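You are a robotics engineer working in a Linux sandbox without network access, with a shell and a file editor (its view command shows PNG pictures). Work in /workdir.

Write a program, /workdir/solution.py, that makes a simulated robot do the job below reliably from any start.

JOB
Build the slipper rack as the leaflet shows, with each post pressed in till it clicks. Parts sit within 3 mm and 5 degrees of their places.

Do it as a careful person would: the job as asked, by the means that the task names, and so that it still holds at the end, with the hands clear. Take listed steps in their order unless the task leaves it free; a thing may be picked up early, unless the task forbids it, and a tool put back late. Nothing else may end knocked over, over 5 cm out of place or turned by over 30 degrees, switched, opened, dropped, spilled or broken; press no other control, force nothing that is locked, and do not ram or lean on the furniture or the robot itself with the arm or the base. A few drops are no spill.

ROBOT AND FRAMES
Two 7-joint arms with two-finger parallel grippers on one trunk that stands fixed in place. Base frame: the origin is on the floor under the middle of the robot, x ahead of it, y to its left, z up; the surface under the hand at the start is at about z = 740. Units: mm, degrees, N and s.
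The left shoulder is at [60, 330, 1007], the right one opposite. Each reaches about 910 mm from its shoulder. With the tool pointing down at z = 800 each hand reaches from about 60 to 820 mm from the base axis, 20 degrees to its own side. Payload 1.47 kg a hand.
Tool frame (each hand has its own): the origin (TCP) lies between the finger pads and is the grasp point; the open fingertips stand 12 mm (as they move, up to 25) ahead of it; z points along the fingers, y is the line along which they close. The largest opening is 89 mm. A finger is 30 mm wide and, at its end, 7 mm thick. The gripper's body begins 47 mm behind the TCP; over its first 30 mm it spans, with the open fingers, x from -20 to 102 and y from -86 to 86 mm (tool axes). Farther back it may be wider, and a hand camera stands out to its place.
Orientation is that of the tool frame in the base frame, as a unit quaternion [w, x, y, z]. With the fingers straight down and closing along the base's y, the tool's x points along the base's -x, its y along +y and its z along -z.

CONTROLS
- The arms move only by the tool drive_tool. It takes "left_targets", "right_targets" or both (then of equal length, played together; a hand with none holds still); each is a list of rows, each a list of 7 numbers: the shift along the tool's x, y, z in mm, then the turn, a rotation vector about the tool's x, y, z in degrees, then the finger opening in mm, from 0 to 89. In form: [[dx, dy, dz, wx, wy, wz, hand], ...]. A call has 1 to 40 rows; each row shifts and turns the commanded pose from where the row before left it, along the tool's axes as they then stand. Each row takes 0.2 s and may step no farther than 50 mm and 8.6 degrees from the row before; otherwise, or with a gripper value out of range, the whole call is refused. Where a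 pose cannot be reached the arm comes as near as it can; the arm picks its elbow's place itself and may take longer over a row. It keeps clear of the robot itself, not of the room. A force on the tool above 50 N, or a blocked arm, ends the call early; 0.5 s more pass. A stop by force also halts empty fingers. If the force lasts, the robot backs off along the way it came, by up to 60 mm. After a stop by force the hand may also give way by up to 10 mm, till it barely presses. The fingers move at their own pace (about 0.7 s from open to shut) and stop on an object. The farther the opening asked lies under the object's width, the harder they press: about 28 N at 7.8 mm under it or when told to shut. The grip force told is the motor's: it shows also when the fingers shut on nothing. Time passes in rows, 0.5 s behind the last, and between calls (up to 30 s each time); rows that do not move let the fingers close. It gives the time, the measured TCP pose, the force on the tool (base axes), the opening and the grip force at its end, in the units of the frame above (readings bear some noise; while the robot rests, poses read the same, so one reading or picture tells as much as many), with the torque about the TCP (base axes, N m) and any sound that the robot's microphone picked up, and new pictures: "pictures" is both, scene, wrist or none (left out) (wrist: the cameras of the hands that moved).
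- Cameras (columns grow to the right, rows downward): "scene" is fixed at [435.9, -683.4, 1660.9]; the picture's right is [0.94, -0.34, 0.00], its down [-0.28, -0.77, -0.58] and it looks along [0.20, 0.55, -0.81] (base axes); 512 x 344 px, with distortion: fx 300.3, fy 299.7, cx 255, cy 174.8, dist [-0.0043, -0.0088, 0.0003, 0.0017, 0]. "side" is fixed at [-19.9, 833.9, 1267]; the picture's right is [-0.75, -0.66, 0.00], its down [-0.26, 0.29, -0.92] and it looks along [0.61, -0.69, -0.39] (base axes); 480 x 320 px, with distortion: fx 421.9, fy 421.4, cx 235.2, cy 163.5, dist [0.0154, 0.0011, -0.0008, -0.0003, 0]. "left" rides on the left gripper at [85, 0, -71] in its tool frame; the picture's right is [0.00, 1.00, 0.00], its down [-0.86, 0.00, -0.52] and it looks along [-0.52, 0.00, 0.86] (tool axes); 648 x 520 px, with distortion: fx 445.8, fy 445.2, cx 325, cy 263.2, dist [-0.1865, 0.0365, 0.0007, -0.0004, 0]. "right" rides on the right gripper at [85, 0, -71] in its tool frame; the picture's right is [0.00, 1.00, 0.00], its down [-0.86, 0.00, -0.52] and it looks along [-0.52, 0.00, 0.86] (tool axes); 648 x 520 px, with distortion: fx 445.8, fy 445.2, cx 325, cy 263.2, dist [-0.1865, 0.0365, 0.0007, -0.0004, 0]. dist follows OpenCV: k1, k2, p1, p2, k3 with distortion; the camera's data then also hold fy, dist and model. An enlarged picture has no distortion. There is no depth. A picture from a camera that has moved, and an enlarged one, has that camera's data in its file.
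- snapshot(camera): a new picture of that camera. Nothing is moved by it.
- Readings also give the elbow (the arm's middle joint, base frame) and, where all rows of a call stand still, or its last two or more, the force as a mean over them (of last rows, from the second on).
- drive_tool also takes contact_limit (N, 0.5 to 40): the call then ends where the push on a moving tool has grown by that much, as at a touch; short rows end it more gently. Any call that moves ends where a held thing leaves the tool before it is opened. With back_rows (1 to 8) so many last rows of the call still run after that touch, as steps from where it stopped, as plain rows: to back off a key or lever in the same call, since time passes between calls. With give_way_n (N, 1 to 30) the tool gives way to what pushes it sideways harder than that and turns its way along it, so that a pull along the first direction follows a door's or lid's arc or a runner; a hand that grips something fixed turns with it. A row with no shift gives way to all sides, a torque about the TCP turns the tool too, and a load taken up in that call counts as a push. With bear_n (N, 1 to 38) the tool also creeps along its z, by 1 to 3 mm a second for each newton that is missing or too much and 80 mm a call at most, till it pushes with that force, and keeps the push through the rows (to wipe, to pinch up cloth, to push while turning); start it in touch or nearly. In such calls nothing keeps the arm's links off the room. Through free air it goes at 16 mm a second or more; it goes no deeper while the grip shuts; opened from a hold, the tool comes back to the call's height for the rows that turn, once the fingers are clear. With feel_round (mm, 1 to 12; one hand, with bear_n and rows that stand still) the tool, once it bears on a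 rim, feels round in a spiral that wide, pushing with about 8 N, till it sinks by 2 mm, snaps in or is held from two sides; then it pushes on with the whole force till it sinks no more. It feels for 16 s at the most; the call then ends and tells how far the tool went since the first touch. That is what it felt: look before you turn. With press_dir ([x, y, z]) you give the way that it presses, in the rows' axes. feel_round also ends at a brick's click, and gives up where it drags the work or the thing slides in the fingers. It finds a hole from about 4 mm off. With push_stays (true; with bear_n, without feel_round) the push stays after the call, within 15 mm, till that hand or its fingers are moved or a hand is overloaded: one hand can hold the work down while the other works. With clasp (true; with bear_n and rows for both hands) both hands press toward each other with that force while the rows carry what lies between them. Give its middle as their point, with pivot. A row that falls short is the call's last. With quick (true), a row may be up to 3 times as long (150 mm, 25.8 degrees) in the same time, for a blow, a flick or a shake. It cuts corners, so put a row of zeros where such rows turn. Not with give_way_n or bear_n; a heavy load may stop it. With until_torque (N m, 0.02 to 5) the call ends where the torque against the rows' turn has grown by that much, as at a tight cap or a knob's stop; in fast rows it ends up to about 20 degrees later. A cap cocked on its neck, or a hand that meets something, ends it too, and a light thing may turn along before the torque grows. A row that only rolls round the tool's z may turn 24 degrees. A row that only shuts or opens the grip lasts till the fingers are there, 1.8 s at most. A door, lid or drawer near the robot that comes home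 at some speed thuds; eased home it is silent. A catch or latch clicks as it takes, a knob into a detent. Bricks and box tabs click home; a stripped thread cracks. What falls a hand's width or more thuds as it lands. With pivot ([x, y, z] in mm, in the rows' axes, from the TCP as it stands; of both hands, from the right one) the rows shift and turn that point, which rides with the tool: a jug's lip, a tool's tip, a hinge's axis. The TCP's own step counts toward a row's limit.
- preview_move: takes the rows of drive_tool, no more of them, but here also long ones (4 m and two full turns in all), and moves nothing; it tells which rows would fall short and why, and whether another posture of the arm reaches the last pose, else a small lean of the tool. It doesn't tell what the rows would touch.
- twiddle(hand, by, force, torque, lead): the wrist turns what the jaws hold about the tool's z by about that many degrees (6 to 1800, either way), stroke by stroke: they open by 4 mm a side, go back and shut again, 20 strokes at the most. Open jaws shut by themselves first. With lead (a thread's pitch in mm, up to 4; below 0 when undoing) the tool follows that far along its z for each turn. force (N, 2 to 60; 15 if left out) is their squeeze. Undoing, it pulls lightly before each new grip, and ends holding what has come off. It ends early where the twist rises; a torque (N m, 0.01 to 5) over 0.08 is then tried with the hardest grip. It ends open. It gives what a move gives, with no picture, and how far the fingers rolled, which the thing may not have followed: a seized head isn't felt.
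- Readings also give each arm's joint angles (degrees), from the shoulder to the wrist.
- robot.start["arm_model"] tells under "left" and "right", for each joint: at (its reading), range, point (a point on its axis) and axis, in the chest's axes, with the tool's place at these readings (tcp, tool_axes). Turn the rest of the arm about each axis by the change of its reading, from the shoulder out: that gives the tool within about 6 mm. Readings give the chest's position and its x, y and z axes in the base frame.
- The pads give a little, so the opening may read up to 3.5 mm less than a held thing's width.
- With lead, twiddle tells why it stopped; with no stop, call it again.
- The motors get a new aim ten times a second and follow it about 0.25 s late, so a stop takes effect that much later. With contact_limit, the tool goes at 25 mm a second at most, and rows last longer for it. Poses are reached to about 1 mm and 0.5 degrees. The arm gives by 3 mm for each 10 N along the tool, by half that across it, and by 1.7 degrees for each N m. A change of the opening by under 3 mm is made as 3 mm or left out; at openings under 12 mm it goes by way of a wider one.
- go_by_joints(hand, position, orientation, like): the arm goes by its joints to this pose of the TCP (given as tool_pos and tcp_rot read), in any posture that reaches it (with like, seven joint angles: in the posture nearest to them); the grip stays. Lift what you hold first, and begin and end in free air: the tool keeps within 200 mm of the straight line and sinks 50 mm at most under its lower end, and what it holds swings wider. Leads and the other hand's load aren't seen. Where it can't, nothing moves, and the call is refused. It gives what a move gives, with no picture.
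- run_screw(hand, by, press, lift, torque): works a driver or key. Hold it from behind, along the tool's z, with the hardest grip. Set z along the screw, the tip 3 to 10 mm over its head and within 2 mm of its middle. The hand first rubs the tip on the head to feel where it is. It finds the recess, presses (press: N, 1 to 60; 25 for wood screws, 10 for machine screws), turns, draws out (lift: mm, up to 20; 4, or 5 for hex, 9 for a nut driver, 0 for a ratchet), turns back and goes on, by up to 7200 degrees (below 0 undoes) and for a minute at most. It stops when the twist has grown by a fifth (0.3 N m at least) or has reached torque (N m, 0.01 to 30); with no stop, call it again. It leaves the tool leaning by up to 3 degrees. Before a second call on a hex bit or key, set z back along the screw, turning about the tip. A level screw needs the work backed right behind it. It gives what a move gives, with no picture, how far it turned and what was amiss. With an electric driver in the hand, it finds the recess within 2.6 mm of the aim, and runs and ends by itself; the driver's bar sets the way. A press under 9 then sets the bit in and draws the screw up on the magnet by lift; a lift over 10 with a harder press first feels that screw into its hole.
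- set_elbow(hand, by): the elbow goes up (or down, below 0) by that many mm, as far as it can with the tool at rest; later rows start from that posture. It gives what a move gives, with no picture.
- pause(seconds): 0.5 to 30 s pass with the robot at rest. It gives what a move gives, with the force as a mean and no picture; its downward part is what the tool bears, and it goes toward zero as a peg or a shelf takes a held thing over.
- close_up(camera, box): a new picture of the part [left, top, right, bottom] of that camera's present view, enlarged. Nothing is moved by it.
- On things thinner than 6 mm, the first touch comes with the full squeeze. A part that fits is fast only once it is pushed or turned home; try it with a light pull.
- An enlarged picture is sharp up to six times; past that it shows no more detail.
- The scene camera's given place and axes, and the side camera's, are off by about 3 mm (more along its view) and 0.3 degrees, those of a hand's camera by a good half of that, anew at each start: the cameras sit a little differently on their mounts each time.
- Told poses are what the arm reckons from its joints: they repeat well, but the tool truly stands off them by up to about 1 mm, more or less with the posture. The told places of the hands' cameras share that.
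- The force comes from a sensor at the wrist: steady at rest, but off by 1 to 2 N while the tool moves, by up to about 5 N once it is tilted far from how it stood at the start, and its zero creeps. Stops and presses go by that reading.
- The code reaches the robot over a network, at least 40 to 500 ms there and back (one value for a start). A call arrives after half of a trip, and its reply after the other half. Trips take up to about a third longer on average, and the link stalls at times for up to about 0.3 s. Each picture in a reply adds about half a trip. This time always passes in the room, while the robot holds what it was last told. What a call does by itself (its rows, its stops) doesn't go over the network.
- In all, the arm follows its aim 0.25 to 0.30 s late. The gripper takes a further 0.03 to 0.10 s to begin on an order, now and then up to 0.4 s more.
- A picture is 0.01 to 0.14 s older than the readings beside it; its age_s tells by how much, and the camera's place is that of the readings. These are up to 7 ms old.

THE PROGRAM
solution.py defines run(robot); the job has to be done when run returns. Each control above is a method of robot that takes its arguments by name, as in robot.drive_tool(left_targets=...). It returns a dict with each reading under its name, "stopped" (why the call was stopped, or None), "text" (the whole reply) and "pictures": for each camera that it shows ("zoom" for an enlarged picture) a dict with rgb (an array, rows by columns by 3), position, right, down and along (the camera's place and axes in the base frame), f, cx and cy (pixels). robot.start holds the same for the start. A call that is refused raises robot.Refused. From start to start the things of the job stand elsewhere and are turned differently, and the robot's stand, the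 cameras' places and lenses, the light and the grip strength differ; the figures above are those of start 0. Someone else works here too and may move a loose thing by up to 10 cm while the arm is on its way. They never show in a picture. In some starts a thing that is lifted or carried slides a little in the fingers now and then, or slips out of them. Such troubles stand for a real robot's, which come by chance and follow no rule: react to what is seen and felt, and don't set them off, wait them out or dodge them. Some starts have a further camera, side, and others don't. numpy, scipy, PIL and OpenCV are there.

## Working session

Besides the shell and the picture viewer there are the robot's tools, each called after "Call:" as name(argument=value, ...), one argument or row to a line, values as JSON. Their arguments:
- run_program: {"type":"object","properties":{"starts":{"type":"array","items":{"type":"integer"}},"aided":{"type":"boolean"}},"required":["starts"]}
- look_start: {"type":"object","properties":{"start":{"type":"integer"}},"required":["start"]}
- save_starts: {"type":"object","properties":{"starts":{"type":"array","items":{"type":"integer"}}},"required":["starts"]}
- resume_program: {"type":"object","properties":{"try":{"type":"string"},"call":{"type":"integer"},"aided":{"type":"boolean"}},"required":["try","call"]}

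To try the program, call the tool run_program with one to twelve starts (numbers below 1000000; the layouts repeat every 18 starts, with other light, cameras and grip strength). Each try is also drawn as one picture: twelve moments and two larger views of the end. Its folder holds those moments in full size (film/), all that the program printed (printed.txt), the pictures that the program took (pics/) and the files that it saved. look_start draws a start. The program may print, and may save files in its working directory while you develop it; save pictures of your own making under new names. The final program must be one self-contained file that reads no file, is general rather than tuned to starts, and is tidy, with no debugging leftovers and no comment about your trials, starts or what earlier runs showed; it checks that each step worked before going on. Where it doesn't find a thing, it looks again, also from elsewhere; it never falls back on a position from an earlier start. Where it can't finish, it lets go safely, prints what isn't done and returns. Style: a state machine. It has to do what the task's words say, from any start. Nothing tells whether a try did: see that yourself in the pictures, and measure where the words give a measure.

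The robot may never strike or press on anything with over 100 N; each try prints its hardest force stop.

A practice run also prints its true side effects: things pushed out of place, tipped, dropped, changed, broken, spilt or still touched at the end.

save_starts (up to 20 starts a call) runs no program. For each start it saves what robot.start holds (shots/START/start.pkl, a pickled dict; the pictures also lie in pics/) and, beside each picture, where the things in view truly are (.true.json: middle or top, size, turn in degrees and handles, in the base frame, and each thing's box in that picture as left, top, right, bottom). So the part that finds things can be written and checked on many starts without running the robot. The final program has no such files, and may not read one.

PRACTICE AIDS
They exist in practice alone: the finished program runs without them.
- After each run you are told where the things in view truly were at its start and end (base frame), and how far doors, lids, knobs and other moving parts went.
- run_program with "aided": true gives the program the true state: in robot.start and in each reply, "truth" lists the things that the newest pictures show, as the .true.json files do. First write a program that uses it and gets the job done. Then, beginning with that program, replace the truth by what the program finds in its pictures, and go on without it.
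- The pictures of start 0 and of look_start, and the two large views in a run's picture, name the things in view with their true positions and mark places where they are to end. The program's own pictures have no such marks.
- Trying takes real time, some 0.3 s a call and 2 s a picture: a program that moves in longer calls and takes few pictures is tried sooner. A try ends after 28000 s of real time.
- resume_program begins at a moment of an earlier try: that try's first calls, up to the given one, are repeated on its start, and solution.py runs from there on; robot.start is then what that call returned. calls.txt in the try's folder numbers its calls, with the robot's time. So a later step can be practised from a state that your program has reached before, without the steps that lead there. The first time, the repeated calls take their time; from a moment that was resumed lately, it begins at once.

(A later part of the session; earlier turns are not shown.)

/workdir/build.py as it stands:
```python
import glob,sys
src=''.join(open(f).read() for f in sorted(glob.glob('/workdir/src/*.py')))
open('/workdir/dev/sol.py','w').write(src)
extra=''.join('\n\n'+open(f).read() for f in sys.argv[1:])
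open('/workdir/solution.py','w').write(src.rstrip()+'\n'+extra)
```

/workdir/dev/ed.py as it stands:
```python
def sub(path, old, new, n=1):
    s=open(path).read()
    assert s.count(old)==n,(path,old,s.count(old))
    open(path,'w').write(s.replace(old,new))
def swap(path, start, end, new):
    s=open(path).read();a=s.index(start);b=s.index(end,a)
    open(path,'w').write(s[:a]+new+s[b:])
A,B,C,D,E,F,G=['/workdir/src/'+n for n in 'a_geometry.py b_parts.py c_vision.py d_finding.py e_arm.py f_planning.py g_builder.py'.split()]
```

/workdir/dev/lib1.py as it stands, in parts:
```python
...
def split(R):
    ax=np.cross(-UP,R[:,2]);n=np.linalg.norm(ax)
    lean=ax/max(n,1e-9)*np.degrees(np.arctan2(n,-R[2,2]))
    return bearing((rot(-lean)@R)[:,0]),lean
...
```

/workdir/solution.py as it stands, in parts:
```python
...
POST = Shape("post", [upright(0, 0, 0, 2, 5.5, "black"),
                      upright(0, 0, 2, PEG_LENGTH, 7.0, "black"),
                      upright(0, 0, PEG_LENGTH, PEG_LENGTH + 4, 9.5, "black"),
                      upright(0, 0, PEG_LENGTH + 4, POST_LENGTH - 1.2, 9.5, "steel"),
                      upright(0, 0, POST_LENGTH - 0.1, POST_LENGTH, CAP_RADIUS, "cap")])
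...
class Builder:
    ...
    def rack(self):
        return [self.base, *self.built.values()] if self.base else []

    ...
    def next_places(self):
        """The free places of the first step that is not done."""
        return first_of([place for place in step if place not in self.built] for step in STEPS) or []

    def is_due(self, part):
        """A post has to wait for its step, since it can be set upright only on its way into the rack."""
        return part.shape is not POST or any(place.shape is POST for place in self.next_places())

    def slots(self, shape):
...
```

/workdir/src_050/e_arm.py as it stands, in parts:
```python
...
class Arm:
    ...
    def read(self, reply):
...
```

View /workdir/v/a.png

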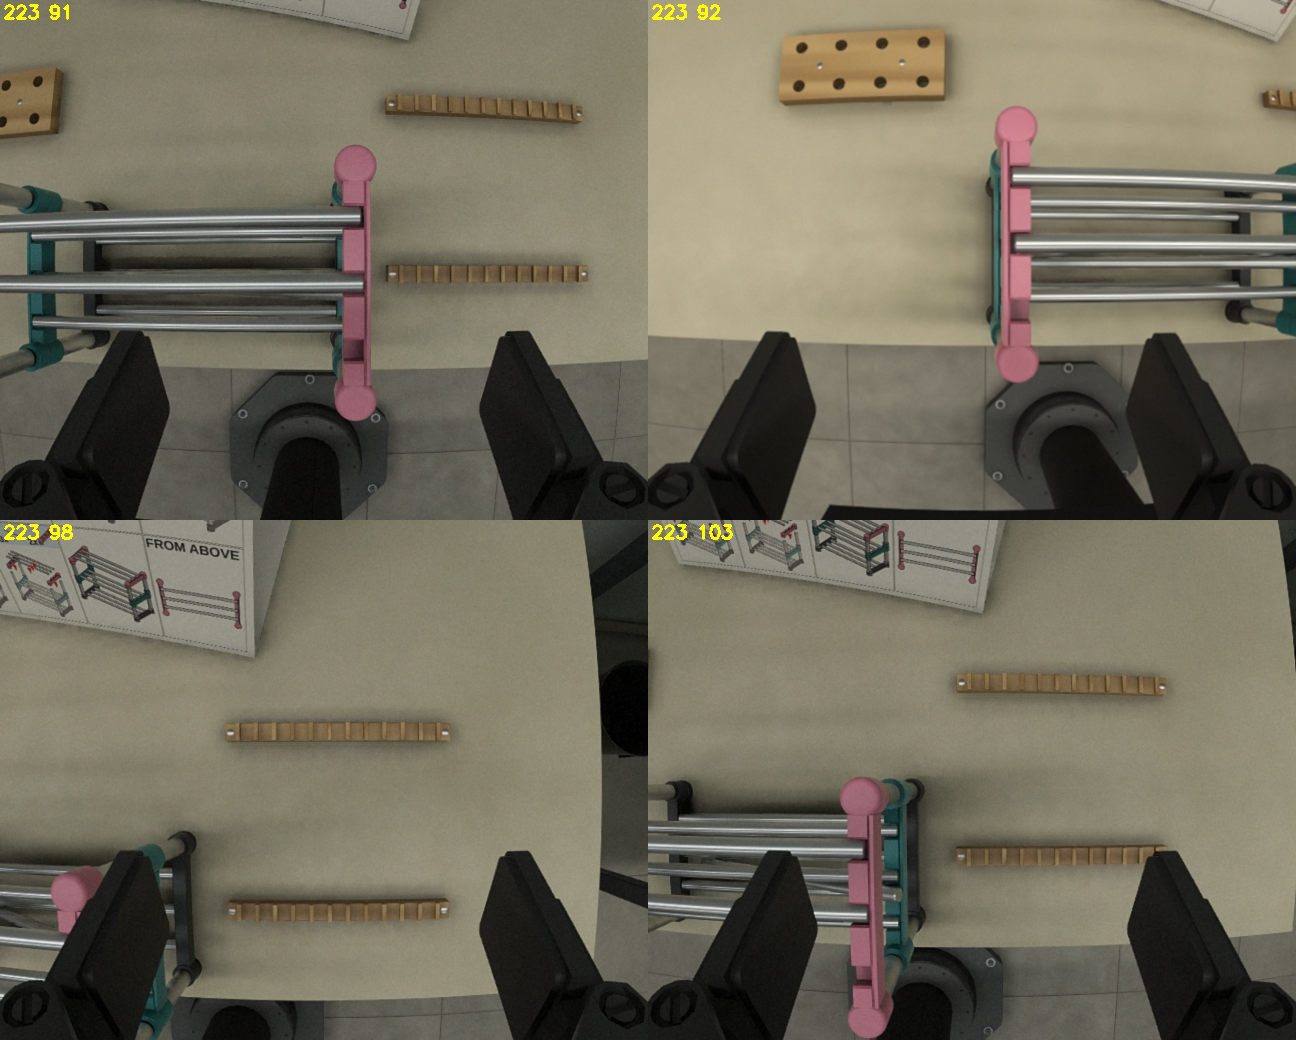

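```bash
cd /workdir/runs && f(){ grep -n -B$3 -A$4 -m1 "$2" 050_start$1/log.txt | cut -c1-175; echo ---; }; f 212 "no free way" 7 1; f 214 "post cap" 8 3;  f 214 "rack is not" 4 0; f 216 "not clear" 9 0; f 217 "hold of the pink" 9 0; f 221 "hold of the teal" 9 0
```

```text
567-   stray post mid [634.6 -28.5 750.3] axis [8.1 5.9 0.3] roll 0 notch 0.04
568-> grasp t 861.2 call 366
569-    #367 l n26 [651.  -16.  817.6] h-143.8 l0.2 F [-0.8 -0.8  0. ] w 31.9 J 44 56 -24 61 22 67 -123 
570-    #368 l n13 [650.7 -16.8 767.2] h-143.6 l0.2 F [-0.8 -0.7  0.2] w 31.9 J 43 60 -23 62 22 62 -123 
571-    #369 l n1 [650.5 -16.8 767. ] h-143.7 l0.3 F [-0.4 -1.   0. ] w 18.8 J 43 59 -22 63 22 61 -124 
572-    #370 l n8 [650.3 -16.  806.9] h-143.7 l0.3 F [-0.5 -0.9 -0.4] w 18.8 J 43 56 -23 63 21 65 -123 
573-> turn_over t 879.2 call 370
574:> recover t 879.2 call 370 the left hand has no free way
575-> withdraw t 879.2 call 370
---
60-    #42 l n2 [ 693.6  510.3 1096. ] h-0.2 l31.0 F [-0.3 -0.4  0.5] w 88.7 J 2 15 -23 90 21 48 -29 
61-   fit v[7] base black [1.8 5.5 0.  0.  0.  1.1 0. ] share 0.63 n 152 [482.5 -72.2 740. ] h91.1 l0.0
62-   fit v[8] holder wood [-3.2 -2.9  0.   0.   0.  -0.3 -0.4] share 0.80 n 164 [746.9 294.8 740. ] h89.7 l0.0
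63-   fit v[6] rods steel [-2.2  1.2  0.   0.   0.  -0.1  0.1] share 0.77 n 512 [ 627.8 -342.8  740. ] h-0.1 l0.0
64-   fit v[8] teal teal [-3.7  0.5  0.   0.   0.  -1.1 -0.1] share 1.00 n 321 [515.7 338.3 740. ] h91.9 l0.0
65-   fit v[8] teal teal [-2.2 -0.1  0.   0.   0.   1.2 -0.4] share 0.99 n 243 [464.  285.8 740. ] h88.2 l0.0
66-   fit v[8] pink pink [ 0.1 -0.9  0.   0.   0.   0.3 -0.4] share 0.92 n 180 [604.9 286.1 740. ] h90.3 l0.0
67-   fit v[8] pink pink [-0.5 -0.2  0.   0.   0.   0.  -0.1] share 0.99 n 199 [662.2 293.5 740. ] h93.0 l0.0
68:   fit v[7] post cap [ 1.8 -0.9  0.   0.   0.   0.  -0.1] share 0.76 n 29 [773.8 223.1 740. ] h0.0 l0.0
69-   presence p0.92 p1.00 p1.00 p1.00 p1.00 p1.00 p1.00 p1.00 r1.00 r1.00 r1.00 r1.00 r1.00 r0.97 p0.00 p0.00 p0.00 p0.00 p0.00 p0.00 p0.00 p0.00 p0.00 p0.00 p0.00 p0.00 p0.0
70-> tidy t 109.8 call 42
71-    #43 l n16 [ 735.7  169.  1001. ] h-8.6 l30.8 F [-0.3 -0.4  0.2] w 88.7 J 24 23 -12 94 3 33 4 
---
83-    #52 l n2 [ 536.8 -245.6  880.2] h-39.1 l19.7 F [-0.1 -0.3  0. ] w 18.9 J 52 48 -1 68 -5 45 15 
84-    #53 l n2 [ 536.7 -245.6  880.4] h-39.1 l19.7 F [-0.2 -0.5  0.1] w 18.9 J 52 48 -1 68 -5 45 15 
85-   fit v[13] post cap+bright [-0.1 -0.3 -0.   0.  -0.   0.  -0.1] share 0.25 n 16 [ 537.2 -245.9  879.5] h-39.2 l19.8
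86-   fit v[13] base black+teal+pink+cap [0.9 2.8 0.  0.  0.  0.  0.4] share 0.62 n 23 [ 557.5 -219.9  749. ] h91.1 l0.0
87:> recover t 142.1 call 53 the rack is not where it was
---
233-    #133 l n2 [847.9  93.4 905.1] h-17.7 l30.9 F [-0.1 -0.2  0.1] w 88.7 J 17 60 -1 47 2 42 -2 
234-    #134 l n6 [784.5  75.5 904.5] h-18.2 l31.2 F [ 0.2 -0.2  0.2] w 88.7 J 20 44 -1 76 1 29 1 
235-    #135 l n2 [784.6  75.5 904.5] h-18.2 l31.2 F [ 0.  -0.2  0.3] w 88.7 J 20 44 -1 76 1 29 1 
236-   fit v[33, 34] post black+steel [-2.9  1.5 -3.9  0.   1.1  3.6 -0. ] share 0.27 n 66 [878.5 121.1 745.6] h93.6 l1.1
237-   fit v[33, 34] post black+steel [ -8.    0.4   1.5   0.  -11.4   2.5   0.2] share 0.19 n 41 [879.6 116.  769. ] h92.5 l11.4
238-   fit v[33, 34] post black+steel [  2.4  -1.2 -10.4   0.    1.6  -1.    0.6] share 0.14 n 37 [881.2 126.4 757.1] h89.0 l1.6
239-   fit v[33, 34] post black+steel [-3.4  1.4 -3.8  0.   0.4  3.7  0.1] share 0.28 n 61 [878.6 120.6 745.7] h93.7 l0.4
240-   fit v[33, 34] post black+steel [ -7.3   0.4   1.    0.  -11.2   2.5   0.3] share 0.19 n 47 [879.6 116.7 768.5] h92.5 l11.2
241-   fit v[33, 34] post black+steel [  4.7  -1.7 -14.2   0.    2.2  -0.9   0.3] share 0.16 n 31 [881.7 128.7 753.3] h89.1 l2.2
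242:> recover t 354.7 call 135 it is not clear how the post lies
---
855-    #564 l n2 [759.1 477.6 843.9] h-8.4 l9.8 F [1.  0.2 0.4] w 31.9 J -17 50 6 66 -2 55 -20 
856-    #565 l n2 [759.1 477.7 844. ] h-8.4 l9.8 F [1.  0.2 0.5] w 31.9 J -17 50 6 66 -2 55 -20 
857-   fit v[105] pink pink [ 0.9 -0.   0.   0.   0.   0.1  0. ] share 0.88 n 329 [773.5 474.6 740. ] h172.0 l0.0
858-> grasp t 1331.5 call 565
859-    #566 l n4 [762.7 476.1 819.1] h-7.7 l10.2 F [0.9 0.4 0.5] w 31.9 J -17 53 6 66 -1 52 -20 
860-    #567 l n13 [771.9 474.7 769. ] h-8.4 l9.6 F [0.7 0.2 0.8] w 31.9 J -16 60 6 62 -2 50 -20 
861-    #568 l n1 [771.9 474.7 769.1] h-8.4 l9.6 F [0.7 0.1 0.8] w 0.0 J -16 60 6 62 -2 50 -20 
862-    #569 l n1 [771.9 474.7 769.1] h-8.4 l9.6 F [0.8 0.2 0.7] w 31.9 J -16 60 6 62 -2 50 -20 
863-    #570 l n5 [762.6 476.  819. ] h-8.4 l9.7 F [0.9 0.6 0.2] w 31.9 J -16 53 6 65 -2 53 -20 
864:> recover t 1341.0 call 570 the fingers did not get hold of the pink
---
359-    #239 l n2 [465.3 365.2 842.6] h-85.2 l0.1 F [-0.9 -0.2 -0.4] w 32.0 J 15 0 -20 140 0 41 -90 
360-    #240 l n2 [465.3 365.2 842.8] h-85.2 l0.1 F [-0.8 -0.1 -0.3] w 32.0 J 15 0 -20 140 0 41 -90 
361-   fit v[56] teal teal [ 0.2 -0.2  0.   0.   0.   0.  -0. ] share 0.92 n 340 [464.6 365.4 740. ] h-85.0 l0.0
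362-> grasp t 631.3 call 240
363-    #241 l n4 [465.  366.5 819.8] h-84.7 l0.2 F [-0.6 -0.4 -0.3] w 32.0 J 15 3 -20 141 2 36 -91 
364-    #242 l n2 [464.9 365.9 817.3] h-84.7 l0.2 F [-0.4 -0.4 -0.1] w 32.0 J 15 3 -20 141 2 36 -91 
365-    #243 l n13 [464.9 365.2 807. ] h-85.2 l0.3 F [-0.5  0.1  0.2] w 32.0 J 14 5 -19 142 3 34 -92 ['stopped in row 5 (left hand): the force on']
366-    #244 l n1 [464.8 365.1 807. ] h-85.2 l0.4 F [-0.7 -0.1  0.2] w 32.0 J 14 5 -19 142 3 34 -92 
367-    #245 l n5 [464.6 365.1 856.6] h-85.2 l0.4 F [-0.4 -0.5 -0.3] w 32.0 J 14 -3 -19 140 -1 42 -89 
368:> recover t 639.2 call 245 the fingers did not get hold of the teal
---
```

```bash
cd /workdir/dev && python - <<'EOF'
from ed import *
sub(G,'''        """A post has to wait for its step, since it can be set upright only on its way into the rack."""
        return part.shape is not POST or any(place.shape is POST for place in self.next_places())
''','''        """A post has to wait for its step, since it can be set upright only on its way into the rack."""
        return part.shape is not POST or self.calibrated and any(place.shape is POST for place in self.next_places())
''')
EOF
cd /workdir && python build.py && awk 'length>120' solution.py | head; python -m pyflakes solution.py 2>&1 | head; python - <<'EOF'
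import ast,re,collections
s=open('/workdir/solution.py').read();t=ast.parse(s)
names=[n.name for n in ast.walk(t) if isinstance(n,(ast.FunctionDef,ast.ClassDef))]
for n in t.body:
    if isinstance(n,ast.Assign):
        for g in n.targets: names+=[x.id for x in ast.walk(g) if isinstance(x,ast.Name)]
c=collections.Counter(re.findall(r'\w+',s));print([n for n in set(names) if c[n]<2 and not n.startswith('__')])
print(len(s.split('\n')),re.findall(r'(?i).*(?:open\(|pickle|trial run|start \d|debug|log\.txt).*',s))
EOF
cat src/e_arm.py | sed -n 1,84p; sed -n 102,151p src/e_arm.py; sed -n 169,218p src/e_arm.py; sed -n 241,251p src/e_arm.py
```

```text
python3.13: No module named pyflakes
[]
2205 []
# ---------------------------------------------------------------------------------------------
# The arms
# ---------------------------------------------------------------------------------------------

TOOL_LENGTH, WRIST_OFFSET, ARM_LENGTH = 247.0, 76.0, 648.0
MOST_TWIST = 145.0      # of the hand, from the heading at which its camera is farthest from the shoulder
MOST_WINDING = 90.0     # of the upper arm about its own length
PARKED_JOINTS = [-25.0, 10.0, 0.0, 100.0, 0.0, 75.0, 0.0]
OPEN, SHUT = 89.0, 0.0
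ROWS_IN_CALL = 40


class Trouble(Exception):
    """A step did not go as it should."""


class Refusal(Trouble):
    """The robot refused a move, and nothing moved."""


def hand_frame(heading, pitch=0.0, roll=0.0):
    """Fingers down, camera towards the heading; with pitch, the fingers point towards the heading too."""
    return turn(heading * Z) @ turn(-pitch * Y) @ turn(roll * X) @ np.diag([1.0, -1.0, -1.0])


def heading_and_lean(frame):
    lean = turn_onto(-Z, frame[:, 2])
    return bearing((turn(-lean) @ frame)[:, 0]), lean


def backed_off(pose, distance):
    return pose @ Pose((0, 0, -distance))


def eye_at(point, heading=0.0):
    """The hand's pose at which its camera looks straight down from a point."""
    frame = hand_frame(heading, CAMERA_SLANT)
    return Pose(point - frame @ CAMERA_MOUNT.p, frame)


class Arm:
    def __init__(self, robot, side):
        self.robot, self.side = robot, side
        self.sign = 1 if side == "left" else -1
        self.shoulder = np.array([60.0, 330.0 * self.sign, 1007.0])
        self.calibration = Calibration()
        self.grip = OPEN        # the opening asked for
        self.held = None        # the held part, in the tool's frame
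        self.clicked = False
        self.table_colour = None
        self.read(robot.start)

    # What the arm can reach

    def wrist(self, points, axes):
        flange = points - TOOL_LENGTH * axes
        back = self.shoulder - flange
        return flange + WRIST_OFFSET * unit(back - axes * (back * axes).sum(-1, keepdims=True))

    def slack(self, points, axes):
        """How much farther the arm could stretch with the TCP at these points and the fingers along these axes."""
        return ARM_LENGTH - length(self.wrist(points, axes) - self.shoulder)

    def outward(self, point):
        return bearing(point - self.shoulder)

    def twist(self, pose):
        return wrap(heading_and_lean(pose.R)[0] - self.outward(backed_off(pose, TOOL_LENGTH / 2).p))

    def strain(self, pose):
        """How awkward it is to work at a pose and a little above it; infinite where it cannot be done."""
        slack, twist = self.slack(pose.p + np.outer([0, 40], Z), pose.R[:, 2]).min(), abs(self.twist(pose))
        lean = angle_between(pose.R[:, 2], -Z)
        if slack < 10 or twist > MOST_TWIST or lean > 46:
            return np.inf
        return max(0, 40 - slack) * 0.7 + max(0, twist - 100) * 0.2 + twist * 0.02 + lean

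    def within_reach(self, pose):
        inward = -direction(self.outward(pose.p))
        for pull in range(0, 400, 5):
            if self.slack(pose.p + pull * inward, pose.R[:, 2]) > 10:
                break
        return pose.shifted(pull * inward)

                gaps.append(held.distance(near).min())
        return min(gaps)

    # Talking to the robot

    def read(self, reply):
        w, x, y, z = reply[f"{self.side}_tcp_rot"]
        self.told = Pose(reply[f"{self.side}_tool_pos"], Rotation.from_quat([x, y, z, w]).as_matrix())
        self.force = np.array(reply[f"{self.side}_contact_force"], float)
        self.opening = reply[f"{self.side}_gripper_width"]
        joints = reply[f"{self.side}_joint angles"]
        self.winding, self.wrist_angle = abs(joints[2]), self.sign * joints[6]
        self.stopped = reply.get("stopped")
        heard = [line for line in reply.get("text", "").splitlines() if "heard" in line]
        self.clicked |= any("snap" in line or "click" in line for line in heard)

    @property
    def pose(self):
        return self.calibration.true(self.told)

    def call(self, steps, **options):
        rows = [[*map(float, step), self.grip] for step in steps]
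        return self.order(self.robot.drive_tool, **{f"{self.side}_targets": rows}, **options)

    def order(self, control, **arguments):
        try:
            reply = control(**arguments)
        except self.robot.Refused as refusal:
            raise Refusal(f"the robot refused a move ({refusal})") from None
        self.read(reply)
        if self.held and self.opening < GRIPS[self.held.shape][2] - 5:
            name, self.held = self.held.shape.name, None
            raise Trouble(f"the {name} slipped out of the fingers")
        return reply

    def rest(self, rows=2, **options):
        return self.call(np.zeros((rows, 6)), **options)

    def set_grip(self, opening):
        self.grip = float(opening)
        self.rest(1)

    def look(self):
        picture = self.rest(pictures="wrist")["pictures"][self.side]
        view = View(picture, self.calibration, round(self.opening), self.table_colour)
        self.told = view.told
        if self.table_colour is None:
            self.table_colour = view.table_colour
        return view

            return np.r_[pose.p, lean, self.outward(pose.p) + wrap(heading - twist - self.outward(pose.p))
                         + near + wrap(twist - near)]

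        poses, last = [], state(self.pose, self.wrist_angle)
        for index, corner in enumerate(corners):
            unturned = index == 0 and length(turn_vector(corner.R @ self.pose.R.T)) < 5
            new = state(corner, self.wrist_angle if unturned else 0)
            count = int(np.ceil(max(length(new[:3] - last[:3]) / step, length(new[3:] - last[3:]) / 7, 1e-6)))
            for now in np.linspace(last, new, count + 1)[1:]:
                poses.append(Pose(now[:3], turn(now[3:6]) @ hand_frame(now[6])))
            last = new
        return poses

    def follow(self, poses, settle=0, **options):
        """Drives through the poses; tells whether nothing stopped it."""
        told = [self.told, *map(self.calibration.told, poses)]
        steps = [a.inverse() @ b for a, b in zip(told, told[1:])]
        steps = [np.r_[step.p, turn_vector(step.R)] for step in steps] + [np.zeros(6)] * settle
        for first in range(0, len(steps), ROWS_IN_CALL):
            self.call(steps[first:first + ROWS_IN_CALL], **options)
            if self.stopped:
                return False
        return True

    def slide(self, *corners, step=16.0):
        """Moves in straight lines through free air."""
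        if not self.follow(self.trace(corners, step), settle=1):
            raise Trouble(f"the {self.side} hand was stopped on its way")

    def rise(self, height):
        self.slide(self.within_reach(self.pose.shifted(height * Z)))

    def feel(self, goal, limit, step=2.0):
        """Moves slowly to the goal, or until the push against the hand has grown by the limit."""
        return self.follow(self.trace([goal], step), contact_limit=limit)

    def bear(self, force, rows):
        """Pushes straight down with a force, giving way to all sides."""
        self.rest(rows, bear_n=force, give_way_n=1.5, press_dir=[*map(float, -Z @ self.told.R)])

    def wipe(self, shift, force):
        """Moves along a shift while it pushes straight down with a force."""
        count = int(length(shift) / 5)
        steps = [np.zeros(6)] * 3 + [np.r_[shift @ self.told.R / count, 0, 0, 0]] * count
        self.call(steps, bear_n=force, press_dir=[*map(float, -Z @ self.told.R)])

    def wiggle(self, shift):
        """Shifts to and fro, keeping up its push."""
        self.call(np.outer([1, 0, 0, -1, -1, 0, 0, 1, 0], np.r_[shift @ self.told.R, 0, 0, 0]))

        shortfall, poses = max(routes, key=lambda route: route[0])
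        if shortfall < 0 and gap(poses) < min(at_ends, 2):
            raise Trouble(f"the {self.side} hand has no free way")
        if not self.follow(poses, settle=1):
            raise Trouble(f"the {self.side} hand was stopped on its way")
        for _ in range(2):
            if length(self.pose.p - goal.p) > 1.5 or length(turn_vector(self.pose.R @ goal.R.T)) > 0.6:
                self.slide(goal)
        if length(self.pose.p - goal.p) > 8:
            raise Trouble(f"the {self.side} hand cannot get to its goal")
```

```bash
cd /workdir && rm -rf src_051 && cp -r src src_051 && cp solution.py v/solution_051.py && md5sum solution.py && grep -c "_LOG\|DROP" solution.py
```

```text
91a0c6c807c326050d33c30aa32224b1  solution.py
0
```

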